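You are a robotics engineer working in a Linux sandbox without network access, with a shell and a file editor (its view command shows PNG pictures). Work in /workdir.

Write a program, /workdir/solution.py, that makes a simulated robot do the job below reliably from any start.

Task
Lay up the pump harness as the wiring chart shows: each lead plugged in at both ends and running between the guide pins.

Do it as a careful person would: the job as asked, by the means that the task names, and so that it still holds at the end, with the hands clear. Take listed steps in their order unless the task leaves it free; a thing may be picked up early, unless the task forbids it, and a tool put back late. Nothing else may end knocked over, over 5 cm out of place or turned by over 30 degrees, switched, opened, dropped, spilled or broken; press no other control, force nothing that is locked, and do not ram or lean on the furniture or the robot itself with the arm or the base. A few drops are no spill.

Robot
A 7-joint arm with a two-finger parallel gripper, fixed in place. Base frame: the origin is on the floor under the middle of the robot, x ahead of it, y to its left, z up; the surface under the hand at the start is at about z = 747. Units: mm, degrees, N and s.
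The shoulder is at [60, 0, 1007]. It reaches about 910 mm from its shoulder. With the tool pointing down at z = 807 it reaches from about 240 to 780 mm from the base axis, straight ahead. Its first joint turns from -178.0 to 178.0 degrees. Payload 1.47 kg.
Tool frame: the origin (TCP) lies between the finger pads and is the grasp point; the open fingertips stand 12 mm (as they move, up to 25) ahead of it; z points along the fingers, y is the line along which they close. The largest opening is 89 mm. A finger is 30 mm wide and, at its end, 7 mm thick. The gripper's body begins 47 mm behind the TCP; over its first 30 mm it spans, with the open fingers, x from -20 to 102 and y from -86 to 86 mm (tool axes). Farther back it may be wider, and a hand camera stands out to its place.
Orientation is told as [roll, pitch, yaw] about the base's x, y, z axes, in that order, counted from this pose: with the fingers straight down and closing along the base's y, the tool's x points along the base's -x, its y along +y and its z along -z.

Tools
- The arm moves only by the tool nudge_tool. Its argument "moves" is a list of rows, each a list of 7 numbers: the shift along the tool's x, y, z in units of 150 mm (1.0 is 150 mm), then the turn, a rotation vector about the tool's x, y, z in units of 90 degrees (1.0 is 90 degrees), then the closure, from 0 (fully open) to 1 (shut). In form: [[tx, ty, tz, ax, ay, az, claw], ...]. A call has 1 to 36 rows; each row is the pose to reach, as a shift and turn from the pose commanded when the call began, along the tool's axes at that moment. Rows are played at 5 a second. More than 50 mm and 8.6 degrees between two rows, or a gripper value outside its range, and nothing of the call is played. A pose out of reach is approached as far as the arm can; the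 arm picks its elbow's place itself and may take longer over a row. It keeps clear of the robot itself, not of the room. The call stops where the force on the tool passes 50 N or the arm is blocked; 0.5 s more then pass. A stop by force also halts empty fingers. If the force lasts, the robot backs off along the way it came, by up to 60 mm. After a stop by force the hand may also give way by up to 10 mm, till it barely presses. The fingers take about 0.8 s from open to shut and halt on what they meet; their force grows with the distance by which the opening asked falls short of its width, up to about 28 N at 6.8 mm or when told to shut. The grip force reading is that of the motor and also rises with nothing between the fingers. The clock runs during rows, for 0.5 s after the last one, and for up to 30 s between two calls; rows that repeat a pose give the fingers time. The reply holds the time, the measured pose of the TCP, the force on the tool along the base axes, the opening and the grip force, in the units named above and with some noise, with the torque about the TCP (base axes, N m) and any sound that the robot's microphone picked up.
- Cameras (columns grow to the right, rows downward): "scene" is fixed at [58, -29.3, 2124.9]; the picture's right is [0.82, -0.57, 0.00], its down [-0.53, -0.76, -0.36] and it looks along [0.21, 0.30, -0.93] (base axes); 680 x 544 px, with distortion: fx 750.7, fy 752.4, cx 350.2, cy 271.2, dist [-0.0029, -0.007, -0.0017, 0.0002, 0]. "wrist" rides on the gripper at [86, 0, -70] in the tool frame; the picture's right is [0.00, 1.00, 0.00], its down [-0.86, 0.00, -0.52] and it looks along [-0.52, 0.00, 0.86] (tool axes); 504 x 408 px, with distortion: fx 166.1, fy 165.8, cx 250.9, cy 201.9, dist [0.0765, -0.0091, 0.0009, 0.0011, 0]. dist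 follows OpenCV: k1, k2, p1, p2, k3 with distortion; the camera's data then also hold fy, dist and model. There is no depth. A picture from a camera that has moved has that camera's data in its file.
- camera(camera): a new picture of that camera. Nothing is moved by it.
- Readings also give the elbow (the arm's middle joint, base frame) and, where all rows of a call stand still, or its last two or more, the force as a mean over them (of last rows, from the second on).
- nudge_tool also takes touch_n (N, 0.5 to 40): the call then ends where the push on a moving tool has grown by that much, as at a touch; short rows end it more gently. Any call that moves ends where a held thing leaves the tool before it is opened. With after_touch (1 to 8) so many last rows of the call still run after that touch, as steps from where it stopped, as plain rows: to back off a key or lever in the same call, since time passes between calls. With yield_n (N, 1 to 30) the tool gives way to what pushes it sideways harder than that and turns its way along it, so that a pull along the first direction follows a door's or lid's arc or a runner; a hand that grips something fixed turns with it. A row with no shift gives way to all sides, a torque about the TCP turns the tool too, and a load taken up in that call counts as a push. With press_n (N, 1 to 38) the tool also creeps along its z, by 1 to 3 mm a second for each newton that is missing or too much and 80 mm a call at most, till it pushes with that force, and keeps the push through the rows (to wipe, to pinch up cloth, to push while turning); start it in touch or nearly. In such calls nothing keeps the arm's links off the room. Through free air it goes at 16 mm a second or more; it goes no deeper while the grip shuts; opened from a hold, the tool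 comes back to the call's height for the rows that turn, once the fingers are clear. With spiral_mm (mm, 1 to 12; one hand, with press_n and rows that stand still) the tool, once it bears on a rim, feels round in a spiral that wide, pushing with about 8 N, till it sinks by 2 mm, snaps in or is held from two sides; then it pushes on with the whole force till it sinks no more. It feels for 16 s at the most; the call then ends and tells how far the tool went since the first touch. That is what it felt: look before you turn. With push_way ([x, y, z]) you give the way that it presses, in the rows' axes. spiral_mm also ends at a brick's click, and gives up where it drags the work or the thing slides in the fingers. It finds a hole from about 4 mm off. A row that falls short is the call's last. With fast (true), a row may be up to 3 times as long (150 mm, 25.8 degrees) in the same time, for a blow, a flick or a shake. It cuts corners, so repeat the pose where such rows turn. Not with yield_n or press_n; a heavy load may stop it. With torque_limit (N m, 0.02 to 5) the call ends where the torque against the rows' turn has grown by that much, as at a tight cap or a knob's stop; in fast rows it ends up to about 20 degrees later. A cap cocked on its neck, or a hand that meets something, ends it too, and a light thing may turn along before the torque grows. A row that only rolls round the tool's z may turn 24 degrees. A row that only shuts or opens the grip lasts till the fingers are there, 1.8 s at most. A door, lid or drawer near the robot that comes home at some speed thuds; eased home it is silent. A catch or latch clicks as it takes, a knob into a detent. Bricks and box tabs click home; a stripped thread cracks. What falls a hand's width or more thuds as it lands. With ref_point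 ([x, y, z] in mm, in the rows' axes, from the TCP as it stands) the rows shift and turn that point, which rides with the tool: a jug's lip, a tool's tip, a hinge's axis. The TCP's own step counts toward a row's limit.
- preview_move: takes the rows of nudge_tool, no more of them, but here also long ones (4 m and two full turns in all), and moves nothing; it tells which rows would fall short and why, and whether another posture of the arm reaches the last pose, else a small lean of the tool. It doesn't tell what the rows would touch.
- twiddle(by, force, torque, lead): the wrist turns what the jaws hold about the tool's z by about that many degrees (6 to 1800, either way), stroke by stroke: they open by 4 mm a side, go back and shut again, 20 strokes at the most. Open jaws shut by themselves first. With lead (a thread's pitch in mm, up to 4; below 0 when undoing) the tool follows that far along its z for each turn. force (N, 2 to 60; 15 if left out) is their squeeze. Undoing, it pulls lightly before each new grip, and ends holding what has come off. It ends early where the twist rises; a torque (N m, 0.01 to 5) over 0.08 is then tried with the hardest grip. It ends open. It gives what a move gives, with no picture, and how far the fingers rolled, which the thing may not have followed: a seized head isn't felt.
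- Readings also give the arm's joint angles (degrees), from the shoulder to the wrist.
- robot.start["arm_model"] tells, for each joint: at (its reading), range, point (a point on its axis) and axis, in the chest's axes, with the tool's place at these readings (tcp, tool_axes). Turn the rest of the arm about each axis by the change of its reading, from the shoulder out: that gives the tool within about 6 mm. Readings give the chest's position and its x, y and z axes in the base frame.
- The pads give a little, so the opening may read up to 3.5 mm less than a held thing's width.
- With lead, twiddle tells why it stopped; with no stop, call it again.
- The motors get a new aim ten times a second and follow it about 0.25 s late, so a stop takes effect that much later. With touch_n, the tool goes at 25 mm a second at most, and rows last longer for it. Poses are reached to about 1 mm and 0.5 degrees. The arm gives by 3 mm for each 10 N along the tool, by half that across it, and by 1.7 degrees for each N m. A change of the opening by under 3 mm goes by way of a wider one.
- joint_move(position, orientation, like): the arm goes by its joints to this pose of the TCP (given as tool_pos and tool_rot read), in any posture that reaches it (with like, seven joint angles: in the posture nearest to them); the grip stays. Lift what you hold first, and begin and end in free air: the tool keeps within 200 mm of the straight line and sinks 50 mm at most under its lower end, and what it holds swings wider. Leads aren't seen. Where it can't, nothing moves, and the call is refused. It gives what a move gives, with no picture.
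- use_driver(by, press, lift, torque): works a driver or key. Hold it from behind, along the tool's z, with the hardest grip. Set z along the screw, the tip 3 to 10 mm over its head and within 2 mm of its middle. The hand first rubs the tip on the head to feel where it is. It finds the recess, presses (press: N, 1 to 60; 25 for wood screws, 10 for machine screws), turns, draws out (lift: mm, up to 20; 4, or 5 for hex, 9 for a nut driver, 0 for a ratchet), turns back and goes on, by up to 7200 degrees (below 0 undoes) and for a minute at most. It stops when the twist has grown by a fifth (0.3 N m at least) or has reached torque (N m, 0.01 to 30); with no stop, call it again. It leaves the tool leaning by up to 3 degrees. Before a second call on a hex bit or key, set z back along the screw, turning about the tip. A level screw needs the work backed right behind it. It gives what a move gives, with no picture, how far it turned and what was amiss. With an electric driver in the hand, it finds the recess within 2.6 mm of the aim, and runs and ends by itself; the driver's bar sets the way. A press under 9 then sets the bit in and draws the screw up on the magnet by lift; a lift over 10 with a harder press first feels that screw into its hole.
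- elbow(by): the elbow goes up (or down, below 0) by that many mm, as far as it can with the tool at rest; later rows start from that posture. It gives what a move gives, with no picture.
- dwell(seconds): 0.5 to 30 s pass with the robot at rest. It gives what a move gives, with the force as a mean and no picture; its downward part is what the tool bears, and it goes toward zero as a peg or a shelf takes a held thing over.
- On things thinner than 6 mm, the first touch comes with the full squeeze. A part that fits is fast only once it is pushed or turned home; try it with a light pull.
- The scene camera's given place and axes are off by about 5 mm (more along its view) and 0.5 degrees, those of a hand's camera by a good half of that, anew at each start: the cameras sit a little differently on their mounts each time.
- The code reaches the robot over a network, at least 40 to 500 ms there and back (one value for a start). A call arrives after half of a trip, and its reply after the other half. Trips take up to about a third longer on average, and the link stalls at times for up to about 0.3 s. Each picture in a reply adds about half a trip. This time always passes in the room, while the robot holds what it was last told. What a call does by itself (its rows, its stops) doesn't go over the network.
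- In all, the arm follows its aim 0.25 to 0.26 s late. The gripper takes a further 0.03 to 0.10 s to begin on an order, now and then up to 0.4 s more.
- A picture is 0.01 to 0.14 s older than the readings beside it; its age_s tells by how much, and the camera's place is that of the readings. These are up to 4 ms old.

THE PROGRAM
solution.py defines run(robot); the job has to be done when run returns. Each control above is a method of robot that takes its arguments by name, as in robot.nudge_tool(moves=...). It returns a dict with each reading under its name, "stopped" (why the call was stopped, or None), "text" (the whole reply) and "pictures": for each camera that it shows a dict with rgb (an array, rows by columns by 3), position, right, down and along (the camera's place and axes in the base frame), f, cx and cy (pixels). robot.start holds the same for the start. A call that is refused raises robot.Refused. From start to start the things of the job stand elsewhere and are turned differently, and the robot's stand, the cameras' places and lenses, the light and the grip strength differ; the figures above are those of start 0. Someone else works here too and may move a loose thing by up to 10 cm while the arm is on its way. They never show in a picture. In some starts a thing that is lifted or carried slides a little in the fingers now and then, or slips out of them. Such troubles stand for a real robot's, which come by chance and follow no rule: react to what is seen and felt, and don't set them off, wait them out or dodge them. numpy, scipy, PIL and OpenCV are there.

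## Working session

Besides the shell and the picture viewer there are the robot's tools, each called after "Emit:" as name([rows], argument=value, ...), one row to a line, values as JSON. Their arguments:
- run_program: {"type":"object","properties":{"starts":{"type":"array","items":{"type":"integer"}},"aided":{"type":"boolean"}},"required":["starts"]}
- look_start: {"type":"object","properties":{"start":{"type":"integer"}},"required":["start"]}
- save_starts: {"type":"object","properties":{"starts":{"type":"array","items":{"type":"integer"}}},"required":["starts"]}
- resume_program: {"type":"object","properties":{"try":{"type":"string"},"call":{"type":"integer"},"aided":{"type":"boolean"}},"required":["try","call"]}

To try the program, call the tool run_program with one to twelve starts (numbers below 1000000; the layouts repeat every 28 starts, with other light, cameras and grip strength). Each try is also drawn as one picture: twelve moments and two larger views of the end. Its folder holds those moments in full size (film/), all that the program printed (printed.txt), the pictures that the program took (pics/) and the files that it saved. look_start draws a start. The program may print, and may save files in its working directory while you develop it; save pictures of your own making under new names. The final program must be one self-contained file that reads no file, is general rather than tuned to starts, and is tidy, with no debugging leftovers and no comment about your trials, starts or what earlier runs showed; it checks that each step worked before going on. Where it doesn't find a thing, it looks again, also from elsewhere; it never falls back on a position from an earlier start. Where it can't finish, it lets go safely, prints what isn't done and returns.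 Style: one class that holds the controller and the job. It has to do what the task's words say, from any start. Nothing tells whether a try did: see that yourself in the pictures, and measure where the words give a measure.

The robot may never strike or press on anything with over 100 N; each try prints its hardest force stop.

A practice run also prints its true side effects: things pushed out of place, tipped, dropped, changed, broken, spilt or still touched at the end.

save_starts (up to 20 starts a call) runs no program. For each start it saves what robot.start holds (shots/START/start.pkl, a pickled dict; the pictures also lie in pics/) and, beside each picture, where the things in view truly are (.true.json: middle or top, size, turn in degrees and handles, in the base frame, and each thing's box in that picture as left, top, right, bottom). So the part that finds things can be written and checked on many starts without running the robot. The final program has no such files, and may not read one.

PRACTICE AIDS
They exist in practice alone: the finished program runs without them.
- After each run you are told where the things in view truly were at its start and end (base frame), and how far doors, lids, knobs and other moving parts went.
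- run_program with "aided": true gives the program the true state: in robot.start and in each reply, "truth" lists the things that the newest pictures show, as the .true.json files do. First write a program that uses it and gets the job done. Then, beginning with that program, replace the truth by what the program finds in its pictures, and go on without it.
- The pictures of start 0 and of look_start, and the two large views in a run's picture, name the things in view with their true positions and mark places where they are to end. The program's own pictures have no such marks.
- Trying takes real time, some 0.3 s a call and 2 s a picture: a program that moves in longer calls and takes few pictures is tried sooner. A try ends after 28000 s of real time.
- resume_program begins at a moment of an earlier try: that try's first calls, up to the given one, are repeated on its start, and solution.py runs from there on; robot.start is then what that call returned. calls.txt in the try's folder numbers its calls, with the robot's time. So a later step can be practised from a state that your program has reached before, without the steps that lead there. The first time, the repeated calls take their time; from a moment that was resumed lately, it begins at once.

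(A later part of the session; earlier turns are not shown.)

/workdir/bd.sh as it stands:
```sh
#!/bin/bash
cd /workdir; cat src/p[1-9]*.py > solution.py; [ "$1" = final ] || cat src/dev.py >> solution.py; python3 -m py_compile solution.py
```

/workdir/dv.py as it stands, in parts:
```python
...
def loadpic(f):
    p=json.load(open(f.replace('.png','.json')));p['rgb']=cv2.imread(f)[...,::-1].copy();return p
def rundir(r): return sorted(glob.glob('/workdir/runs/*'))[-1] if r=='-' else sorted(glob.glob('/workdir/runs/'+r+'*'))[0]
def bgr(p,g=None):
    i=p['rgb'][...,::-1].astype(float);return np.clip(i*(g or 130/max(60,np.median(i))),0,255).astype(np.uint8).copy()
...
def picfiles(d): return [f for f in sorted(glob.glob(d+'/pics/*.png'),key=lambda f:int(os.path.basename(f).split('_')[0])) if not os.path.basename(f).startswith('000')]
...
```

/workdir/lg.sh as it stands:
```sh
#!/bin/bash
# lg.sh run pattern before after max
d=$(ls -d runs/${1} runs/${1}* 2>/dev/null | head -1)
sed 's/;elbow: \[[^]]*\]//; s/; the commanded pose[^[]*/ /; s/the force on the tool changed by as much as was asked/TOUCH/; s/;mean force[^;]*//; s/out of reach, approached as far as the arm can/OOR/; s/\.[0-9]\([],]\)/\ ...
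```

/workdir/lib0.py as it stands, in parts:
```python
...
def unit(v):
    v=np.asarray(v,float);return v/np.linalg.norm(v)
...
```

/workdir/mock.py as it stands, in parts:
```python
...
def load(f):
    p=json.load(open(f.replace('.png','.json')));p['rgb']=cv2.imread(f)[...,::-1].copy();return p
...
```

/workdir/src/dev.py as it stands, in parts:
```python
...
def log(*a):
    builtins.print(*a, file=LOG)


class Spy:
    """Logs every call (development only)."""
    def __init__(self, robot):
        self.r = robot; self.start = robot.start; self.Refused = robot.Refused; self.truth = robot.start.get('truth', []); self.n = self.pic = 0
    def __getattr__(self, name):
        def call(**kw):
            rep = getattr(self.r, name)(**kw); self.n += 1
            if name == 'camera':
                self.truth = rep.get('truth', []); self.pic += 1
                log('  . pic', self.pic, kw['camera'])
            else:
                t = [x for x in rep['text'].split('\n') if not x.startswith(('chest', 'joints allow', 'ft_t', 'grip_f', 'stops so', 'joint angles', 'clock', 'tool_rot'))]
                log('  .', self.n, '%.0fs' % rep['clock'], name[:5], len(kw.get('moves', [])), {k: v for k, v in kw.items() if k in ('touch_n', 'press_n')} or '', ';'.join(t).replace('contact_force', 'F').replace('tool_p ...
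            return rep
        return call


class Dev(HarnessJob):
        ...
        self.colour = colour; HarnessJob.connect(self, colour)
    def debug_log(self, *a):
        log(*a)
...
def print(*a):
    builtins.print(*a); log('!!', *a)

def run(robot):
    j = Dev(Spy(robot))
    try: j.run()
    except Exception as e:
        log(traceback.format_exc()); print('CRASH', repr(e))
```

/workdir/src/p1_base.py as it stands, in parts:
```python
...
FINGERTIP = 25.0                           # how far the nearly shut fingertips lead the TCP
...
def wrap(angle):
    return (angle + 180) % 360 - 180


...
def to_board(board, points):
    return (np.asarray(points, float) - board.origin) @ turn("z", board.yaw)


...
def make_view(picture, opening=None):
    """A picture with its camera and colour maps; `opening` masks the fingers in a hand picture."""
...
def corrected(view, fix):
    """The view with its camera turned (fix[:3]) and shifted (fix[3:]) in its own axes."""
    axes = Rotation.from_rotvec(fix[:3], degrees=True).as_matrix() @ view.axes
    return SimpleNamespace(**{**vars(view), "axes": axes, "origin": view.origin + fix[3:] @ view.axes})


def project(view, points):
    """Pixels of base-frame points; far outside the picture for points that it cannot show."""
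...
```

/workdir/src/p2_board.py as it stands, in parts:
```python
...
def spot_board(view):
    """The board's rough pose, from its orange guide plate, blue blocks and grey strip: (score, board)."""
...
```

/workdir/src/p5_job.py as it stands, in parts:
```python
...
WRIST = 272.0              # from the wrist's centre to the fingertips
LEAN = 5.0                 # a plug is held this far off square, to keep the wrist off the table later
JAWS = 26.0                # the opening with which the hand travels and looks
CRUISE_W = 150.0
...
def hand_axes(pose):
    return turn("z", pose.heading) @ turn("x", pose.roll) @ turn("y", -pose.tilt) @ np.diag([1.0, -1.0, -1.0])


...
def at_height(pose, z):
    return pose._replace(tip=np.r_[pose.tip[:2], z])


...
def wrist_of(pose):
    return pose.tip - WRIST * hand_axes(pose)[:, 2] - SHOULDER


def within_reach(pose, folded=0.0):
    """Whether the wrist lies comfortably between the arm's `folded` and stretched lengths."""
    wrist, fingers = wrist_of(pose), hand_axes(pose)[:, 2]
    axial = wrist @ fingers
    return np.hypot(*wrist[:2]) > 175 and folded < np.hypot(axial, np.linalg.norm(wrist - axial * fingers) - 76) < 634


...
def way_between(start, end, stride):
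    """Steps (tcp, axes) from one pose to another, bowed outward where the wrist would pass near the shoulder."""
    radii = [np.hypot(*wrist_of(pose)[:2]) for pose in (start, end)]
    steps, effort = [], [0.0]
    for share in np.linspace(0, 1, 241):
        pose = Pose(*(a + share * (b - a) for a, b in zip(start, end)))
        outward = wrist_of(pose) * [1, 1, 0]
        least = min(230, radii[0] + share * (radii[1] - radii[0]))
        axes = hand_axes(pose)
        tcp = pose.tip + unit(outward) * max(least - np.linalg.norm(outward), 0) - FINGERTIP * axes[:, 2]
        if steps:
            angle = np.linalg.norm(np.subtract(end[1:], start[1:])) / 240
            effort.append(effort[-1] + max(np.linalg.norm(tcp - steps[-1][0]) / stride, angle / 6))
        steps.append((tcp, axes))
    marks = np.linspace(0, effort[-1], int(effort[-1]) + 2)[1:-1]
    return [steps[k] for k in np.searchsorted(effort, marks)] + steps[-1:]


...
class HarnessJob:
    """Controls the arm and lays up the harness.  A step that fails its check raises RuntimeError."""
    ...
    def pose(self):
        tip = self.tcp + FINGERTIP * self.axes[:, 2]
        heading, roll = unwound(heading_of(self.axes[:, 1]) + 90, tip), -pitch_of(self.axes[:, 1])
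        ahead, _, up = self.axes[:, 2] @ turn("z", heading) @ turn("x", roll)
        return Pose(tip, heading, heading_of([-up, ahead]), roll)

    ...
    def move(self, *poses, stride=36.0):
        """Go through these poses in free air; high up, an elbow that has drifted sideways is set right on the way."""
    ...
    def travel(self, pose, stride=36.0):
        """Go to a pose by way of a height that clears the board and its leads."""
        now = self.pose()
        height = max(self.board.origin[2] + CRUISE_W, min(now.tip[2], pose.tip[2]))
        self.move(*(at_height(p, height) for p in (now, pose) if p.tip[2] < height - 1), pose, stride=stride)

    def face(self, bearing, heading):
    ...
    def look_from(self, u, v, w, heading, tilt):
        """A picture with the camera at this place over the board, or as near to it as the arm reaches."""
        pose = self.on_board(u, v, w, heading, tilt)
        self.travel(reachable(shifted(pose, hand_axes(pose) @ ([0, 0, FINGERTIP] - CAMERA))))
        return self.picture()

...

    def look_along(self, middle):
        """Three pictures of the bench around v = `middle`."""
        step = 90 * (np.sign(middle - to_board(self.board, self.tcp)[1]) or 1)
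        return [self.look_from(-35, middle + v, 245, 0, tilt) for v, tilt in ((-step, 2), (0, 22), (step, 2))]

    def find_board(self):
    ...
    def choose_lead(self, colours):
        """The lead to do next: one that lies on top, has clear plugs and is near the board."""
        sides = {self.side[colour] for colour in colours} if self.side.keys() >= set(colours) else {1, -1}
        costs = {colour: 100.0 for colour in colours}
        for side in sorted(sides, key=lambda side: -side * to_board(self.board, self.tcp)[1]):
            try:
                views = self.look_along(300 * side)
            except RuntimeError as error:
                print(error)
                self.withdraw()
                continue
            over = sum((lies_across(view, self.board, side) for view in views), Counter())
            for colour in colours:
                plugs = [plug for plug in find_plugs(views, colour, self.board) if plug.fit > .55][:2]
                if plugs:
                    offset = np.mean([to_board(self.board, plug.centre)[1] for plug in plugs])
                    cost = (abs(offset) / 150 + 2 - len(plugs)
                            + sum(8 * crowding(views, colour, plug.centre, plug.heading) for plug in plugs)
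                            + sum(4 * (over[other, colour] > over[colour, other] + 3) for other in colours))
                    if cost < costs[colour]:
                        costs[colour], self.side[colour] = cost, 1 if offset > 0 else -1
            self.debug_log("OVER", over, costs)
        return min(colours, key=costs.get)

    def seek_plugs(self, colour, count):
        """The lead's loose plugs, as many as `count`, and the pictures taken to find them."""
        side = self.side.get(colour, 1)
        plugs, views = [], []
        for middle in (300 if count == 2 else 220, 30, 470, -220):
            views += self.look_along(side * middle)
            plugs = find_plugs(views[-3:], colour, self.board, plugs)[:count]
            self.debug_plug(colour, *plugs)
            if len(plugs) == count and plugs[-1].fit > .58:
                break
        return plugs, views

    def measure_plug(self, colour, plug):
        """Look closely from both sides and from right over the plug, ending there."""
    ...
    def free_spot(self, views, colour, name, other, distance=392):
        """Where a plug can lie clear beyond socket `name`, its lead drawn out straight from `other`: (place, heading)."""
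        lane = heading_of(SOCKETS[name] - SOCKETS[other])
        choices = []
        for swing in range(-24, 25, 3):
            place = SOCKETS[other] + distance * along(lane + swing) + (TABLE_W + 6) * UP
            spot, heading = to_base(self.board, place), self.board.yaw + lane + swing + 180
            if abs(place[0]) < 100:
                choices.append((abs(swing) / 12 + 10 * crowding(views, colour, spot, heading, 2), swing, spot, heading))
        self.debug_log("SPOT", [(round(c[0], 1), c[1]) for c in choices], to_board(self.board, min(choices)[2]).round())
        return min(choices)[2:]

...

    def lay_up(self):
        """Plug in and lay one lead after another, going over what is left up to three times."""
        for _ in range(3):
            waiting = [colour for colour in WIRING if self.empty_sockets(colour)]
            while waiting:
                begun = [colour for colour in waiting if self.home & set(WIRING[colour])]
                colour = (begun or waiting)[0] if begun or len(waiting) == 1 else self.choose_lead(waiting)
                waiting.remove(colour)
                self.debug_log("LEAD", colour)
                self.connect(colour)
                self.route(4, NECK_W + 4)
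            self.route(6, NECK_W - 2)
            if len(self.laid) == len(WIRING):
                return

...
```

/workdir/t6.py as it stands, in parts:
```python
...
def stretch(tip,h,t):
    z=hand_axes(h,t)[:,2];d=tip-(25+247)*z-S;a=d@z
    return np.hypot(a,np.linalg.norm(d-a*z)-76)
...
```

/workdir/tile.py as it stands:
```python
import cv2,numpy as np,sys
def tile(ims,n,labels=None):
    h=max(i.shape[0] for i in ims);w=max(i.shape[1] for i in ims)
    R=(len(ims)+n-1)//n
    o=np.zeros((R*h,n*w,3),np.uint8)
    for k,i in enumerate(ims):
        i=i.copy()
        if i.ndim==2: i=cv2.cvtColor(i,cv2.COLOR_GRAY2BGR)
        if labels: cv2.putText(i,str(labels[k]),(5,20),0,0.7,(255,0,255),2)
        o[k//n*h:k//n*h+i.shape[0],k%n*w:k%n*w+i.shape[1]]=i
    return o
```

```bash
cd /workdir && W=200 ./lg.sh 022_start6 'green: the arm' 5 0 1; echo; W=200 ./lg.sh 022_start1 'green: the arm' 5 0 1; echo;  W=200 ./lg.sh 022_start1 '^!! the arm' 4 0 1; echo; W=200 ./lg.sh 022_start10 '^!! the arm' 4 0 1; echo;  W=200 ./lg.sh 022_start1 'red: the fingers met' 4 0 1; grep namespace runs/022_start{1,6,10,16,4}/log.txt
```

```text
  . 1307 2304s 7  P: [305 491 945];F: [0 0 0];op: 26.2 [32 19 36 101 -15 64 74]
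PLUG green fit 0.90 at [-49. 496. -27.] h 12 p 3 ERR along -0.7 side 0.9 z 0.7 head -3 tilt 90
PLUG green fit 0.88 at [-38. 454. -27.] h 13 p 3 ERR along 0.1 side 1.5 z 0.2 head -2 tilt 90
  . 1309 2306s joint 0  P: [305 490 946];F: [0 0 -0];op: 26.2 [63 15 1 101 -2 63 65]
  . 1310 2309s 9  P: [357 616 946];F: [0 0 0];op: 26.2;OOR: row 5 (row 5: the arm is stretched; short by 7.0 mm and 1.0 degrees) [59 63 7 24 3 97 50]
!! green: the arm was stopped (out of reach)

  . 1196 2263s 7  P: [59 626 921];F: [0 -0 -0];op: 25.4 [83 23 13 99 -30 47 69]
  . 1198 2265s 7  P: [-22 670 946];F: [-0 -1 0];op: 25.4 [88 46 19 56 -15 79 59]
PLUG green fit 0.90 at [-144.  415.  -27.] h -16 p 2 ERR along -0.6 side 0.8 z 0.5 head -2 tilt 90
PLUG green fit 0.77 at [-169.  374.  -27.] h -14 p 4 ERR along -0.5 side 0.4 z 0.7 head -1 tilt 90
  . 1200 2268s 9  P: [-75 676 949];F: [-0 -0 0];op: 25.4;OOR: row 5 (row 5: the arm is stretched; short by 17.0 mm and 5.0 degrees) [96 66 18 18 -9 98 68]
!! green: the arm was stopped (out of reach)

LAY green 228
GRASP 456 250 [124.7  20.6   7.    1. ] h -101 t 11 r 0.0 cost 3.5
  . 1279 2414s 12  P: [370 494 948];F: [-0 -0 0];op: 25.7 [52 21 14 95 -25 64 93]
  . 1280 2417s 12  P: [400 583 948];F: [0 -0 -0];op: 25.7;OOR: row 7 (row 7: the arm is stretched; short by 7.0 mm and 3.0 degrees) [62 62 6 24 -16 99 117]
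!! the arm was stopped (out of reach)

  . 3301 5371s 2  P: [380 -192 802];F: [-0 -0 0];op: 26.0 [-56 51 -2 98 42 110 -161]
PRESS 2 True 0.0
  . 3302 5374s 14  P: [408 -90 924];F: [-0 -0 -0];op: 26.0 [-52 -10 -2 168 99 81 -159]
  . 3303 5378s 14  P: [530 34 923];F: [0 -0 0];op: 26.0;OOR: row 7 (row 7: joint 2 6 at its end (1 is at the shoulder); short by 16.0 mm and 2.0 degrees) [116 -116 -98 156 -14 -95 -110]
!! the arm was stopped (out of reach)

  . 785 1478s 2  P: [31 618 852];F: [-0 0 0];op: 17.6 [83 42 10 75 -1 71 41]
  . 786 1479s 3  P: [31 620 811];F: [0 0 -0];op: 17.6 [84 42 10 82 -4 60 41]
  . 787 1482s 9 {'touch_n': 5.0} P: [29 616 775];F: [-0 -0 -0];op: 17.6;stopped in row 9: TOUCH [85 45 9 85 -4 55 42]
DEPTH 3.9 -3.8 0.0
!! red: the fingers met something beside the plug
runs/022_start1/log.txt:namespace(origin=array([335.54399878, 477.01770387, 774.01958848]), yaw=44.979116455307306) [ 0.15 -0.41  0.    2.69 -0.69  2.46]
runs/022_start6/log.txt:namespace(origin=array([425.18323701, 100.69525638, 773.20563124]), yaw=0.18269900081315) [ 0.09  0.22 -0.08 -2.79  0.24  7.33]
runs/022_start10/log.txt:namespace(origin=array([424.6838998 ,   0.04290249, 773.7108551 ]), yaw=0.07219592523199389) [-0.02 -0.37  0.04  0.81  0.34  3.44]
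runs/022_start16/log.txt:namespace(origin=array([425.26189806,   0.10420874, 773.73625344]), yaw=0.14225593327958796) [ 0.04 -0.07 -0.05 -0.34  0.47  3.72]
runs/022_start4/log.txt:namespace(origin=array([475.29319027, -49.45336623, 773.69359774]), yaw=-0.04105315894972803) [-0.11  0.1  -0.32 -0.48 -0.97 -1.35]
```

```bash
cd /workdir && cp -r src src_v4 && cat dv.py && python3 - <<'E'
p='src/p5_job.py'; s=open(p).read()
def rep(a,b):
    global s
    assert s.count(a)==1,(s.count(a),a)
    s=s.replace(a,b)
rep('''def within_reach(pose, folded=0.0):
    """Whether the wrist lies comfortably between the arm's `folded` and stretched lengths."""
    wrist, fingers = wrist_of(pose), hand_axes(pose)[:, 2]
    axial = wrist @ fingers
    return np.hypot(*wrist[:2]) > 175 and folded < np.hypot(axial, np.linalg.norm(wrist - axial * fingers) - 76) < 634
''','''def stretch(pose):
    """How far upper arm and forearm together have to span for this pose."""
    wrist, fingers = wrist_of(pose), hand_axes(pose)[:, 2]
    axial = wrist @ fingers
    return np.hypot(axial, np.linalg.norm(wrist - axial * fingers) - 76)


def within_reach(pose, folded=0.0):
    """Whether the wrist lies comfortably between the arm's `folded` and stretched lengths."""
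    return np.hypot(*wrist_of(pose)[:2]) > 175 and folded < stretch(pose) < ARM_SPAN
''')
rep('''LEAN = 5.0 ''','''ARM_SPAN = 634.0           # the longest comfortable span of upper arm and forearm
LEAN = 5.0 ''')
rep('''    """Steps (tcp, axes) from one pose to another, bowed outward where the wrist would pass near the shoulder."""
    radii = [np.hypot(*wrist_of(pose)[:2]) for pose in (start, end)]
''','''    """Steps (tcp, axes) from one pose to another, bowed where the wrist would pass too near the shoulder or too far."""
    radii = [np.hypot(*wrist_of(pose)[:2]) for pose in (start, end)]
    longest = max(ARM_SPAN, stretch(start), stretch(end))
''')
rep('''        axes = hand_axes(pose)
        tcp = pose.tip + unit(outward) * max(least - np.linalg.norm(outward), 0) - FINGERTIP * axes[:, 2]
''','''        bow = max(least - np.linalg.norm(outward), 0) - max(stretch(pose) - longest, 0)
        axes = hand_axes(pose)
        tcp = pose.tip + bow * unit(outward) - FINGERTIP * axes[:, 2]
''')
rep('''        """Go to a pose by way of a height that clears the board and its leads."""
        now = self.pose()
        height = max(self.board.origin[2] + CRUISE_W, min(now.tip[2], pose.tip[2]))
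        self.move(*(at_height(p, height) for p in (now, pose) if p.tip[2] < height - 1), pose, stride=stride)
''','''        """Go to a pose by way of a height that clears the board and its leads; the hand hangs down to turn far."""
        now = self.pose()
        height = max(self.board.origin[2] + CRUISE_W, min(now.tip[2], pose.tip[2]))
        steepest = 30 if abs(wrap(pose.heading - now.heading)) > 100 else 90
        vias = [at_height(end, height)._replace(tilt=min(end.tilt, steepest)) for end in (now, pose) if end.tip[2] < height - 1]
        self.move(*map(reachable, vias), pose, stride=stride)
''')
rep('''    def look_along(self, middle):
        """Three pictures of the bench around v = `middle`."""
        step = 90 * (np.sign(middle - to_board(self.board, self.tcp)[1]) or 1)
        return [self.look_from(-35, middle + v, 245, 0, tilt) for v, tilt in ((-step, 2), (0, 22), (step, 2))]
''','''    def look_along(self, u, middle):
        """Three pictures of the bench around v = `middle`, which show it from 170 short of `u` to 110 beyond."""
        step = 90 * (np.sign(middle - to_board(self.board, self.tcp)[1]) or 1)
        return [self.look_from(u, middle + v, 245, 0, tilt) for v, tilt in ((-step, 2), (0, 22), (step, 2))]
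''')
rep("views = self.look_along(300 * side)","views = self.look_along(-35, 300 * side)")
rep('''        for middle in (300 if count == 2 else 220, 30, 470, -220):
            views += self.look_along(side * middle)
''','''        stations = [(-35, 300), (40, 220), (-35, 120), (60, 20), (-35, 470), (100, 330), (-35, -220), (60, -220)]
        for u, middle in stations if count == 2 else [stations[1], stations[0], *stations[2:]]:
            views += self.look_along(u, side * middle)
''')
rep("if abs(place[0]) < 100:","if abs(place[0]) < 70:")
open(p,'w').write(s)

p='src/dev.py'; s=open(p).read()
rep('''            if name == 'camera':
''','''            if rep.get('clock', 0) > MAX_CLOCK or len(FAULTS) > MAX_FAULTS: raise Abort()
            if name == 'camera':
''')
rep('''class Spy:''','''MAX_CLOCK, MAX_FAULTS, FAULTS, MODE = 1900, 5, [], 'survey'
class Abort(Exception): pass


class Spy:''')
rep("builtins.print(*a); log('!!', *a)","builtins.print(*a); log('!!', *a); FAULTS.append(a)")
rep('''    def debug_log(self, *a):''','''    def lay_up(self):
        if MODE != 'survey': return HarnessJob.lay_up(self)
        self.side['black'] = 1
        plugs, views = self.seek_plugs('black', 2)
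        for plug in plugs: self.measure_plug('black', plug)
        raise Abort()
    def debug_log(self, *a):''')
rep('''    except Exception as e:''','''    except Abort: builtins.print('ABORT')
    except Exception as e:''')
open(p,'w').write(s)
E
./bd.sh
```

```text
import glob,json,pickle,time
for f in sorted(glob.glob('/workdir/src/p[1-4]*.py')): exec(compile(open(f).read(),f,'exec'))
from tile import tile
def loadpic(f):
    p=json.load(open(f.replace('.png','.json')));p['rgb']=cv2.imread(f)[...,::-1].copy();return p
def rundir(r): return sorted(glob.glob('/workdir/runs/*'))[-1] if r=='-' else sorted(glob.glob('/workdir/runs/'+r+'*'))[0]
def bgr(p,g=None):
    i=p['rgb'][...,::-1].astype(float);return np.clip(i*(g or 130/max(60,np.median(i))),0,255).astype(np.uint8).copy()
def plot_cells(C,paths=None,k=1.6):
    BG={'red':(0,0,255),'blue':(255,80,0),'yellow':(0,220,220),'green':(0,200,0),'black':(200,200,200)}
    top=np.zeros((int(460*k),int(460*k),3),np.uint8);side=np.zeros((int(230*k),int(460*k),3),np.uint8);end=side.copy()
    T=lambda p:(int((230-p[1])*k),int((220-p[0])*k));S=lambda p:(int((230-p[1])*k),int((185-p[2])*k));E=lambda p:(int((240+p[0])*k),int((185-p[2])*k))
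    for c,(cells,s) in C.items():
        for i in np.argsort(s):
            q=tuple(int(x*min(1,(s[i]-.3)/.6)) for x in BG[c])
            for im,F in((top,T),(side,S),(end,E)):cv2.circle(im,F(cells[i]),2,q,-1)
    for c,p in (paths or {}).items():
        if p is not None:
            for im,F in((top,T),(side,S),(end,E)):cv2.polylines(im,[np.array([F(x) for x in p])],False,BG[c] if not C else (255,255,255),2 if not C else 1)
    for s in SOCKETS.values():cv2.circle(top,T(s),5,(255,0,255),1)
    for u in(-13,13):
        cv2.circle(top,T([u,0,0]),5,(0,140,255),1);cv2.polylines(end,[np.array([E([u,0,-17]),E([u,0,10]),E([u*.4,0,23.5]),E([u*1.2,0,35])])],False,(0,140,255),1)
    cv2.line(side,S([0,175,-21]),S([0,-175,-21]),(90,90,90));cv2.line(end,E([115,175,-21]),E([-115,-175,-21]),(90,90,90))
    return np.hstack([top,np.vstack([side,end])[:top.shape[0]]])
import os
def picfiles(d): return [f for f in sorted(glob.glob(d+'/pics/*.png'),key=lambda f:int(os.path.basename(f).split('_')[0])) if not os.path.basename(f).startswith('000')]
def survey(run,i,N=5):
    d=rundir(run);board,fix,old,pic=pickle.load(open(sorted(glob.glob(d+'/paths*.pkl'))[i],'rb'))[:4]
    fs=picfiles(d)[pic-N:pic];P=[loadpic(f) for f in fs]
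    return board,old,P,[corrected(make_view(p,26),fix) for p in P]
```

Emit:
run_program(starts=[19,16,6,10,4,1,47,44], aided=true)

```text
start 19: the program ran to its end; ended at 159 s after 71 calls; force stops 0; side effects: none; picture: runs/023_start19/film.png
truly, at the start (base frame, mm): red harness lead middle [460.0, 347.0, 743.0]; red harness plug middle [327.0, 336.0, 746.0], turned -76.0 degrees; red harness plug middle [337.0, 294.0, 746.0], turned -76.0 degrees; blue harness lead middle [384.0, -224.0, 743.0]; blue harness plug middle [272.0, -153.0, 746.0], turned -90.0 degrees; blue harness plug middle [271.0, -197.0, 746.0], turned -90.0 degrees; yellow harness lead middle [419.0, -345.0, 743.0]; yellow harness plug middle [290.0, -380.0, 746.0], turned -65.0 degrees; yellow harness plug middle [308.0, -420.0, 746.0], turned -65.0 degrees; green harness lead middle [539.0, 460.0, 743.0]; green harness plug middle [405.0, 466.0, 746.0], turned -83.0 degrees; green harness plug middle [410.0, 422.0, 746.0], turned -83.0 degrees; black harness lead middle [314.0, 195.0, 743.0]; black harness plug middle [237.0, 134.0, 746.0], turned -89.0 degrees; black harness plug middle [237.0, 90.0, 746.0], turned -89.0 degrees
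truly, at the end (base frame, mm): red harness lead middle [460.0, 347.0, 743.0]; red harness plug middle [327.0, 336.0, 746.0], turned -76.0 degrees; red harness plug middle [337.0, 294.0, 746.0], turned -76.0 degrees; blue harness lead middle [384.0, -224.0, 743.0]; blue harness plug middle [272.0, -153.0, 746.0], turned -90.0 degrees; blue harness plug middle [271.0, -197.0, 746.0], turned -90.0 degrees; yellow harness lead middle [419.0, -345.0, 743.0]; yellow harness plug middle [290.0, -380.0, 746.0], turned -65.0 degrees; yellow harness plug middle [308.0, -420.0, 746.0], turned -65.0 degrees; green harness lead middle [539.0, 460.0, 743.0]; green harness plug middle [405.0, 466.0, 746.0], turned -83.0 degrees; green harness plug middle [410.0, 422.0, 746.0], turned -83.0 degrees; black harness lead middle [314.0, 195.0, 743.0]; black harness plug middle [237.0, 134.0, 746.0], turned -89.0 degrees; black harness plug middle [237.0, 90.0, 746.0], turned -89.0 degrees
the sockets could not be measured
not done: the red lead is not plugged into 1 and D
not done: the blue lead is not plugged into 2 and A
not done: the yellow lead is not plugged into 3 and E
not done: the green lead is not plugged into 4 and B
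not done: the black lead is not plugged into 5 and C
0 of 5 leads are plugged in and run between the guide pins

start 16: the program ran to its end; ended at 70 s after 44 calls; force stops 0; side effects: none; picture: runs/023_start16/film.png
truly, at the start (base frame, mm): red harness lead middle [361.0, 401.0, 743.0]; red harness plug middle [242.0, 342.0, 746.0], turned -55.0 degrees; red harness plug middle [266.0, 306.0, 746.0], turned -55.0 degrees; blue harness lead middle [520.0, -227.0, 743.0]; blue harness plug middle [386.0, -245.0, 746.0], turned -66.0 degrees; blue harness plug middle [404.0, -286.0, 746.0], turned -66.0 degrees; yellow harness lead middle [523.0, -373.0, 743.0]; yellow harness plug middle [389.0, -366.0, 746.0], turned -83.0 degrees; yellow harness plug middle [394.0, -410.0, 746.0], turned -83.0 degrees; green harness lead middle [471.0, 426.0, 744.0]; green harness plug middle [348.0, 475.0, 747.0], turned -102.0 degrees; green harness plug middle [343.0, 453.0, 746.0], turned -111.0 degrees; black harness lead middle [360.0, 67.0, 762.0]; black harness plug middle [257.0, 140.0, 746.0], turned -116.0 degrees; black harness plug middle [238.0, 101.0, 746.0], turned -116.0 degrees; wiring chart middle [726.0, 106.0, 873.0], turned -101.0 degrees
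truly, at the end (base frame, mm): red harness lead middle [361.0, 401.0, 743.0]; red harness plug middle [242.0, 342.0, 746.0], turned -55.0 degrees; red harness plug middle [266.0, 306.0, 746.0], turned -55.0 degrees; blue harness lead middle [520.0, -227.0, 743.0]; blue harness plug middle [386.0, -245.0, 746.0], turned -66.0 degrees; blue harness plug middle [404.0, -286.0, 746.0], turned -66.0 degrees; yellow harness lead middle [523.0, -373.0, 743.0]; yellow harness plug middle [389.0, -366.0, 746.0], turned -83.0 degrees; yellow harness plug middle [394.0, -410.0, 746.0], turned -83.0 degrees; green harness lead middle [471.0, 426.0, 744.0]; green harness plug middle [348.0, 475.0, 747.0], turned -102.0 degrees; green harness plug middle [343.0, 453.0, 746.0], turned -111.0 degrees; black harness lead middle [360.0, 67.0, 762.0]; black harness plug middle [257.0, 140.0, 746.0], turned -116.0 degrees; black harness plug middle [238.0, 101.0, 746.0], turned -116.0 degrees; wiring chart middle [726.0, 106.0, 873.0], turned -101.0 degrees
ABORT

start 6: the program ran to its end; ended at 114 s after 71 calls; force stops 0; side effects: none; picture: runs/023_start6/film.png
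truly, at the start (base frame, mm): red harness lead middle [468.0, 431.0, 743.0]; red harness plug middle [334.0, 433.0, 746.0], turned -81.0 degrees; red harness plug middle [341.0, 389.0, 746.0], turned -81.0 degrees; blue harness lead middle [446.0, -136.0, 743.0]; blue harness plug middle [313.0, -127.0, 746.0], turned -85.0 degrees; blue harness plug middle [317.0, -170.0, 746.0], turned -85.0 degrees; yellow harness lead middle [525.0, -300.0, 743.0]; yellow harness plug middle [419.0, -219.0, 746.0], turned -118.0 degrees; yellow harness plug middle [399.0, -258.0, 746.0], turned -118.0 degrees; green harness lead middle [508.0, 608.0, 743.0]; green harness plug middle [375.0, 596.0, 746.0], turned -75.0 degrees; green harness plug middle [386.0, 553.0, 746.0], turned -75.0 degrees; black harness lead middle [392.0, 309.0, 743.0]; black harness plug middle [273.0, 318.0, 746.0], turned -109.0 degrees; black harness plug middle [259.0, 276.0, 746.0], turned -109.0 degrees; wiring chart middle [714.0, 1.0, 873.0], turned -88.0 degrees
truly, at the end (base frame, mm): red harness lead middle [468.0, 431.0, 743.0]; red harness plug middle [334.0, 433.0, 746.0], turned -81.0 degrees; red harness plug middle [341.0, 389.0, 746.0], turned -81.0 degrees; blue harness plug middle [313.0, -127.0, 746.0], turned -85.0 degrees; blue harness plug middle [317.0, -170.0, 746.0], turned -85.0 degrees; green harness lead middle [508.0, 608.0, 743.0]; green harness plug middle [375.0, 596.0, 746.0], turned -75.0 degrees; green harness plug middle [386.0, 553.0, 746.0], turned -75.0 degrees; black harness lead middle [392.0, 309.0, 743.0]; black harness plug middle [273.0, 318.0, 746.0], turned -109.0 degrees; black harness plug middle [259.0, 276.0, 746.0], turned -109.0 degrees
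ABORT

start 10: the program ran to its end; ended at 66 s after 44 calls; force stops 0; side effects: none; picture: runs/023_start10/film.png
truly, at the start (base frame, mm): red harness lead middle [505.0, 344.0, 744.0]; red harness plug middle [367.0, 345.0, 746.0], turned -81.0 degrees; red harness plug middle [385.0, 288.0, 746.0], turned -82.0 degrees; blue harness lead middle [512.0, -293.0, 743.0]; blue harness plug middle [404.0, -215.0, 746.0], turned -116.0 degrees; blue harness plug middle [384.0, -254.0, 746.0], turned -116.0 degrees; yellow harness lead middle [524.0, -354.0, 743.0]; yellow harness plug middle [396.0, -313.0, 746.0], turned -67.0 degrees; yellow harness plug middle [413.0, -354.0, 746.0], turned -67.0 degrees; green harness lead middle [452.0, 366.0, 743.0]; green harness plug middle [351.0, 454.0, 746.0], turned -119.0 degrees; green harness plug middle [328.0, 416.0, 746.0], turned -123.0 degrees; black harness lead middle [366.0, 205.0, 743.0]; black harness plug middle [248.0, 204.0, 746.0], turned -104.0 degrees; black harness plug middle [237.0, 162.0, 746.0], turned -104.0 degrees; lid middle [780.0, -500.0, 900.0], turned -90.0 degrees
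truly, at the end (base frame, mm): red harness lead middle [505.0, 344.0, 744.0]; red harness plug middle [367.0, 345.0, 746.0], turned -81.0 degrees; red harness plug middle [385.0, 288.0, 746.0], turned -82.0 degrees; blue harness lead middle [512.0, -293.0, 743.0]; blue harness plug middle [404.0, -215.0, 746.0], turned -116.0 degrees; blue harness plug middle [384.0, -254.0, 746.0], turned -116.0 degrees; yellow harness lead middle [524.0, -354.0, 743.0]; yellow harness plug middle [396.0, -313.0, 746.0], turned -67.0 degrees; yellow harness plug middle [413.0, -354.0, 746.0], turned -67.0 degrees; green harness lead middle [452.0, 366.0, 743.0]; green harness plug middle [351.0, 454.0, 746.0], turned -119.0 degrees; green harness plug middle [328.0, 416.0, 746.0], turned -123.0 degrees; black harness lead middle [366.0, 205.0, 743.0]; black harness plug middle [248.0, 204.0, 746.0], turned -104.0 degrees; black harness plug middle [237.0, 162.0, 746.0], turned -104.0 degrees
ABORT

start 4: the program ran to its end; ended at 74 s after 45 calls; force stops 0; side effects: none; picture: runs/023_start4/film.png
truly, at the start (base frame, mm): red harness lead middle [444.0, 287.0, 743.0]; red harness plug middle [311.0, 285.0, 746.0], turned -80.0 degrees; red harness plug middle [318.0, 241.0, 746.0], turned -80.0 degrees; blue harness lead middle [506.0, -259.0, 743.0]; blue harness plug middle [369.0, -265.0, 746.0], turned -67.0 degrees; blue harness plug middle [387.0, -305.0, 746.0], turned -67.0 degrees; yellow harness lead middle [585.0, -416.0, 743.0]; yellow harness plug middle [459.0, -371.0, 746.0], turned -100.0 degrees; yellow harness plug middle [452.0, -415.0, 746.0], turned -100.0 degrees; green harness lead middle [555.0, 395.0, 743.0];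 green harness plug middle [424.0, 369.0, 746.0], turned -69.0 degrees; green harness plug middle [439.0, 328.0, 746.0], turned -69.0 degrees; black harness lead middle [436.0, 175.0, 743.0]; black harness plug middle [302.0, 182.0, 746.0], turned -83.0 degrees; black harness plug middle [307.0, 138.0, 746.0], turned -83.0 degrees
truly, at the end (base frame, mm): red harness lead middle [444.0, 287.0, 743.0]; red harness plug middle [311.0, 285.0, 746.0], turned -80.0 degrees; red harness plug middle [318.0, 241.0, 746.0], turned -80.0 degrees; blue harness lead middle [506.0, -259.0, 743.0]; blue harness plug middle [369.0, -265.0, 746.0], turned -67.0 degrees; blue harness plug middle [387.0, -305.0, 746.0], turned -67.0 degrees; yellow harness lead middle [585.0, -416.0, 743.0]; yellow harness plug middle [459.0, -371.0, 746.0], turned -100.0 degrees; yellow harness plug middle [452.0, -415.0, 746.0], turned -100.0 degrees; green harness lead middle [555.0, 395.0, 743.0]; green harness plug middle [424.0, 369.0, 746.0], turned -69.0 degrees; green harness plug middle [439.0, 328.0, 746.0], turned -69.0 degrees; black harness lead middle [436.0, 175.0, 743.0]; black harness plug middle [302.0, 182.0, 746.0], turned -83.0 degrees; black harness plug middle [307.0, 138.0, 746.0], turned -83.0 degrees
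ABORT

start 1: the program ran to its end; ended at 77 s after 43 calls; force stops 0; side effects: none; picture: runs/023_start1/film.png
truly, at the start (base frame, mm): red harness lead middle [113.0, 715.0, 744.0]; red harness plug middle [26.0, 611.0, 746.0], turned -38.0 degrees; red harness plug middle [50.0, 601.0, 746.0], turned -38.0 degrees; blue harness lead middle [447.0, 324.0, 752.0]; blue harness plug middle [329.0, 264.0, 746.0], turned -41.0 degrees; blue harness plug middle [363.0, 235.0, 746.0], turned -41.0 degrees; yellow harness lead middle [523.0, 237.0, 743.0]; yellow harness plug middle [413.0, 161.0, 746.0], turned -46.0 degrees; yellow harness plug middle [444.0, 130.0, 746.0], turned -46.0 degrees; green harness lead middle [64.0, 703.0, 744.0]; green harness plug middle [-59.0, 668.0, 746.0], turned -59.0 degrees; green harness plug middle [-48.0, 622.0, 746.0], turned -58.0 degrees; black harness lead middle [176.0, 607.0, 743.0]; black harness plug middle [89.0, 537.0, 746.0], turned -73.0 degrees; black harness plug middle [102.0, 495.0, 746.0], turned -73.0 degrees
truly, at the end (base frame, mm): red harness lead middle [113.0, 715.0, 744.0]; red harness plug middle [26.0, 611.0, 746.0], turned -38.0 degrees; red harness plug middle [50.0, 601.0, 746.0], turned -38.0 degrees; blue harness lead middle [447.0, 324.0, 752.0]; yellow harness lead middle [523.0, 237.0, 743.0]; green harness lead middle [64.0, 703.0, 744.0]; green harness plug middle [-59.0, 668.0, 746.0], turned -59.0 degrees; green harness plug middle [-48.0, 622.0, 746.0], turned -58.0 degrees; black harness lead middle [176.0, 607.0, 743.0]; black harness plug middle [89.0, 537.0, 746.0], turned -73.0 degrees; black harness plug middle [102.0, 495.0, 746.0], turned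 -73.0 degrees
ABORT

start 47: the program ran to its end; ended at 71 s after 45 calls; force stops 0; side effects: none; picture: runs/023_start47/film.png
truly, at the start (base frame, mm): red harness lead middle [460.0, 347.0, 743.0]; red harness plug middle [327.0, 336.0, 746.0], turned -76.0 degrees; red harness plug middle [337.0, 294.0, 746.0], turned -76.0 degrees; blue harness lead middle [384.0, -224.0, 743.0]; blue harness plug middle [272.0, -153.0, 746.0], turned -90.0 degrees; blue harness plug middle [271.0, -197.0, 746.0], turned -90.0 degrees; yellow harness lead middle [419.0, -345.0, 743.0]; yellow harness plug middle [290.0, -380.0, 746.0], turned -65.0 degrees; yellow harness plug middle [308.0, -420.0, 746.0], turned -65.0 degrees; green harness lead middle [539.0, 460.0, 743.0]; green harness plug middle [405.0, 466.0, 746.0], turned -83.0 degrees; green harness plug middle [410.0, 422.0, 746.0], turned -83.0 degrees; black harness lead middle [314.0, 195.0, 743.0]; black harness plug middle [237.0, 134.0, 746.0], turned -89.0 degrees; black harness plug middle [237.0, 90.0, 746.0], turned -89.0 degrees; wiring chart middle [770.0, 76.0, 873.0], turned -91.0 degrees
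truly, at the end (base frame, mm): red harness lead middle [460.0, 347.0, 743.0]; red harness plug middle [327.0, 336.0, 746.0], turned -76.0 degrees; red harness plug middle [337.0, 294.0, 746.0], turned -76.0 degrees; blue harness lead middle [384.0, -224.0, 743.0]; blue harness plug middle [272.0, -153.0, 746.0], turned -90.0 degrees; blue harness plug middle [271.0, -197.0, 746.0], turned -90.0 degrees; yellow harness lead middle [419.0, -345.0, 743.0]; yellow harness plug middle [290.0, -380.0, 746.0], turned -65.0 degrees; yellow harness plug middle [308.0, -420.0, 746.0], turned -65.0 degrees; green harness lead middle [539.0, 460.0, 743.0]; green harness plug middle [405.0, 466.0, 746.0], turned -83.0 degrees; green harness plug middle [410.0, 422.0, 746.0], turned -83.0 degrees; black harness lead middle [314.0, 195.0, 743.0]; black harness plug middle [237.0, 134.0, 746.0], turned -89.0 degrees; black harness plug middle [237.0, 90.0, 746.0], turned -89.0 degrees
ABORT

start 44: the program ran to its end; ended at 123 s after 67 calls; force stops 0; side effects: none; picture: runs/023_start44/film.png
truly, at the start (base frame, mm): red harness lead middle [361.0, 401.0, 743.0]; red harness plug middle [242.0, 342.0, 746.0], turned -55.0 degrees; red harness plug middle [266.0, 306.0, 746.0], turned -55.0 degrees; blue harness lead middle [520.0, -227.0, 743.0]; blue harness plug middle [386.0, -245.0, 746.0], turned -66.0 degrees; blue harness plug middle [404.0, -286.0, 746.0], turned -66.0 degrees; yellow harness lead middle [523.0, -373.0, 743.0]; yellow harness plug middle [389.0, -366.0, 746.0], turned -83.0 degrees; yellow harness plug middle [394.0, -410.0, 746.0], turned -83.0 degrees; green harness lead middle [471.0, 426.0, 744.0]; green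 harness plug middle [348.0, 475.0, 747.0], turned -102.0 degrees; green harness plug middle [343.0, 453.0, 746.0], turned -111.0 degrees; black harness lead middle [360.0, 67.0, 762.0]; black harness plug middle [257.0, 140.0, 746.0], turned -116.0 degrees; black harness plug middle [238.0, 101.0, 746.0], turned -116.0 degrees; wiring chart middle [726.0, 106.0, 873.0], turned -101.0 degrees
truly, at the end (base frame, mm): red harness lead middle [361.0, 401.0, 743.0]; red harness plug middle [242.0, 342.0, 746.0], turned -55.0 degrees; red harness plug middle [266.0, 306.0, 746.0], turned -55.0 degrees; blue harness lead middle [520.0, -227.0, 743.0]; blue harness plug middle [386.0, -245.0, 746.0], turned -66.0 degrees; blue harness plug middle [404.0, -286.0, 746.0], turned -66.0 degrees; yellow harness lead middle [523.0, -373.0, 743.0]; yellow harness plug middle [389.0, -366.0, 746.0], turned -83.0 degrees; yellow harness plug middle [394.0, -410.0, 746.0], turned -83.0 degrees; green harness lead middle [471.0, 426.0, 744.0]; green harness plug middle [348.0, 475.0, 747.0], turned -102.0 degrees; green harness plug middle [343.0, 453.0, 746.0], turned -111.0 degrees; black harness lead middle [360.0, 67.0, 762.0]; black harness plug middle [257.0, 140.0, 746.0], turned -116.0 degrees; black harness plug middle [238.0, 101.0, 746.0], turned -116.0 degrees; wiring chart middle [726.0, 106.0, 873.0], turned -101.0 degrees
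ABORT
```

```bash
cd /workdir; for r in 16 44 6 10 4 1 47; do echo "== $r"; grep PLUG runs/023_start$r/log.txt | sed 's/  */ /g; s/PLUG black //' | cut -c1-110; done; cat > t15.py <<'E'
from dv import *
d=rundir('023_start19');fs=picfiles(d);P=[loadpic(f) for f in fs[:7]]
V=[make_view(p,26) for p in P]
for v in V:
    s,b=spot_board(v);print(round(s,2),b)
st=loadpic(glob.glob(d+'/pics/000_scene.png')[0]);print(spot_board(make_view(st)))
cv2.imwrite('v/a.png',np.vstack([np.hstack([bgr(p) for p in P[:2]]),np.hstack([bgr(p) for p in P[2:4]])]))
E
python3 t15.py
```

```text
== 16
fit 0.79 at [-187. 101. -28.] h -25 p -1 ERR along 0.6 side -0.4 z 0.0 head 1 tilt 90
fit 0.78 at [-167. 140. -28.] h -25 p 0 ERR along 0.7 side -0.0 z -0.5 head 1 tilt 90
fit 0.76 at [-190. 99. -31.] h -12 p 19 ERR along -2.4 side -2.5 z -3.4 head 14 tilt 90
fit 0.57 at [-158. 139. -20.] h 171 p -43 ERR along -9.8 side -0.1 z 7.3 head 17 tilt 90
== 44
fit 0.89 at [-168. 140. -28.] h -26 p -3 ERR along 0.5 side 0.2 z -0.0 head 0 tilt 90
fit 0.87 at [-187. 101. -27.] h -25 p -1 ERR along 0.7 side 0.1 z 0.5 head 1 tilt 90
fit 0.59 at [-158. 137. -21.] h 157 p -40 ERR along -10.6 side -0.8 z 7.1 head 3 tilt 90
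fit 0.74 at [-185. 101. -25.] h -15 p 13 ERR along 1.8 side 0.2 z 2.9 head 11 tilt 90
== 6
fit 0.52 at [-166. 176. -29.] h -13 p 6 ERR along 0.2 side 0.1 z -1.7 head 7 tilt 90
fit 0.55 at [-241. -44. -27.] h -71 p 12 ERR along 182.7 side -142.0 z 1.1 head -52 tilt 90
fit 0.52 at [-166. 176. -29.] h -13 p 6 ERR along 0.2 side 0.1 z -1.7 head 7 tilt 90
fit 0.55 at [-241. -44. -27.] h -71 p 12 ERR along 182.7 side -142.0 z 1.1 head -52 tilt 90
fit 0.52 at [-166. 176. -29.] h -13 p 6 ERR along 0.2 side 0.1 z -1.7 head 7 tilt 90
fit 0.55 at [-241. -44. -27.] h -71 p 12 ERR along 182.7 side -142.0 z 1.1 head -52 tilt 90
fit 0.52 at [-166. 176. -29.] h -13 p 6 ERR along 0.2 side 0.1 z -1.7 head 7 tilt 90
fit 0.65 at [-151. 218. -28.] h -18 p -1 ERR along 0.8 side 0.3 z -0.6 head 1 tilt 90
fit 0.58 at [-164. 176. -28.] h -19 p -3 ERR along 1.4 side 1.3 z 0.1 head 0 tilt 90
fit 0.57 at [-150. 218. -28.] h -19 p 0 ERR along 1.2 side 0.8 z 0.3 head 0 tilt 90
fit 0.58 at [-164. 176. -28.] h -19 p 0 ERR along 1.1 side 1.0 z 0.3 head 0 tilt 90
== 10
fit 0.74 at [-188. 161. -28.] h -15 p -2 ERR along -0.3 side -1.8 z -0.4 head -1 tilt 90
fit 0.70 at [-177. 204. -27.] h -15 p -2 ERR along -0.3 side -0.3 z 0.4 head -1 tilt 90
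fit 0.52 at [-178. 161. -20.] h 178 p -44 ERR along -9.5 side 1.2 z 7.5 head 12 tilt 90
fit 0.81 at [-178. 204. -27.] h -13 p 0 ERR along -1.3 side -0.2 z 0.1 head 1 tilt 90
== 4
fit 0.91 at [-169. 188. -26.] h 6 p -0 ERR along -0.1 side 0.9 z 0.8 head -1 tilt 90
fit 0.80 at [-173. 232. -27.] h 7 p 4 ERR along 0.4 side 0.8 z 0.5 head -0 tilt 90
fit 0.59 at [-162. 188. -25.] h -167 p -55 ERR along -6.5 side 0.4 z 1.8 head 6 tilt 90
fit 0.85 at [-174. 231. -28.] h 7 p 0 ERR along -0.3 side 0.4 z -0.4 head -0 tilt 90
== 1
fit 0.83 at [-153. 179. -27.] h -27 p -1 ERR along -1.2 side 0.4 z 0.4 head 1 tilt 90
fit 0.71 at [-132. 217. -27.] h -28 p -1 ERR along 0.2 side 0.3 z 0.6 head 0 tilt 90
fit 0.89 at [-153. 179. -27.] h -27 p 0 ERR along -1.1 side 0.3 z 0.4 head 1 tilt 90
fit 0.89 at [-132. 217. -27.] h -28 p 0 ERR along -0.3 side 0.1 z 0.4 head -0 tilt 90
== 47
fit 0.70 at [-189. 88. -29.] h 17 p 20 ERR along -2.0 side -1.8 z -1.5 head 16 tilt 90
fit 0.67 at [-190. 133. -28.] h 13 p 18 ERR along -2.0 side -1.2 z -0.9 head 12 tilt 90
fit 0.36 at [-187. 93. -22.] h 19 p 24 ERR along 1.8 side 1.8 z 5.0 head 18 tilt 90
fit 0.36 at [-187. 136. -23.] h 15 p 22 ERR along 12.8 side 43.6 z 4.2 head 14 tilt 90
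0.61 namespace(origin=array([430.23823823,   4.43898522, 773.        ]), yaw=-4.5)
0.05 namespace(origin=array([4.18827589e+02, 6.51003327e-01, 7.73000000e+02]), yaw=-34.5)
0.51 namespace(origin=array([427.82649456,   7.90358548, 773.        ]), yaw=0.0)
0.0 None
0.16 namespace(origin=array([418.99734705,   9.56962771, 773.        ]), yaw=48.0)
0.76 namespace(origin=array([419.22953371,  -4.14348656, 773.        ]), yaw=0.0)
0.15 namespace(origin=array([421.30671407,  -1.44300439, 773.        ]), yaw=0.0)
(0.7319127321243286, namespace(origin=array([431.48331397,  15.08726999, 773.        ]), yaw=-3.0))
```

View /workdir/v/a.png

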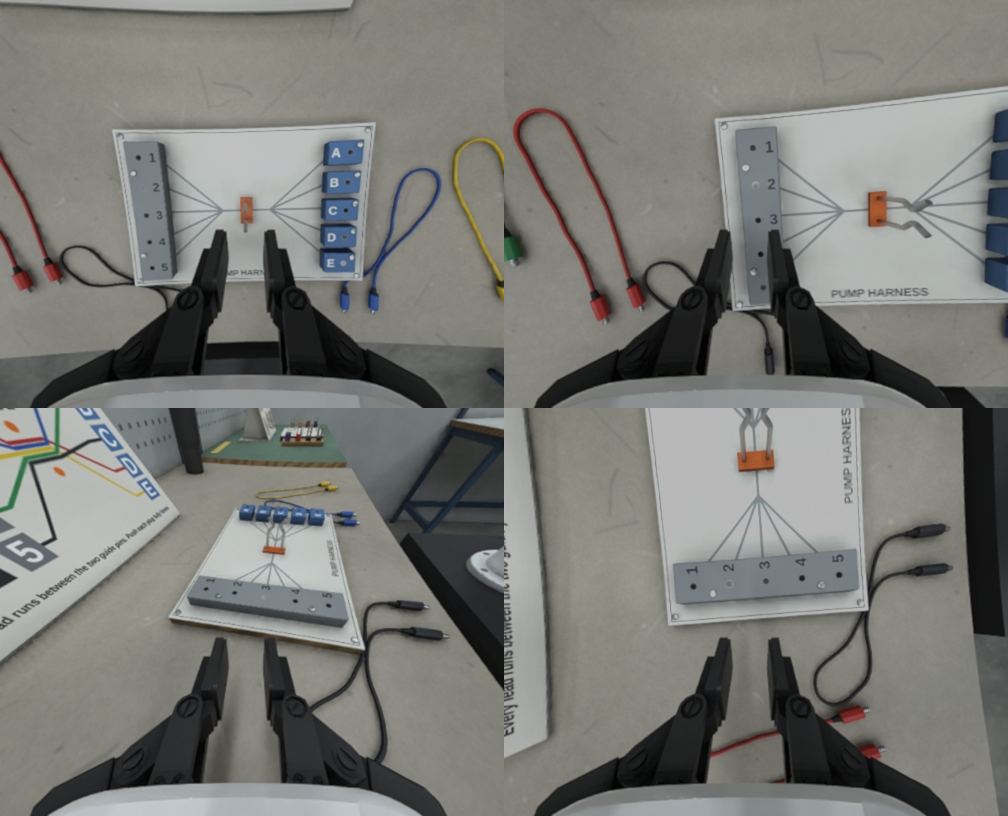

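```bash
cd /workdir && mkdir -p data && cp -r runs/023_* data/ && cat > t16.py <<'E'
from dv import *
import sys
out=[]
for r,i in (('023_start16',0),('023_start16',1),('023_start47',0),('023_start4',0)):
    d=rundir(r) if r!='023_start4' else '/workdir/runs/023_start4'
    board,fix,colour,plug,n,pic,T=pickle.load(open(sorted(glob.glob(d+'/meas*.pkl'))[i],'rb'))
    fs=picfiles(d)[pic-n:pic];P=[loadpic(f) for f in fs];V=[corrected(make_view(p,26),fix) for p in P]
    row=[]
    for p,v in zip(P,V):
        c=project(v,plug.centre).round().astype(int);im=bgr(p)
        m=cv2.cvtColor((255*v.plastic['black']).astype(np.uint8),cv2.COLOR_GRAY2BGR)
        for a in (im,m):
            a=cv2.copyMakeBorder(a,80,80,80,80,0);row.append(cv2.resize(a[c[1]+30:c[1]+130,c[0]+35:c[0]+125],None,fx=2,fy=2))
    out.append(np.hstack(row))
cv2.imwrite('v/a.png',np.vstack(out))
E
python3 t16.py
```

```text
(no output)
```

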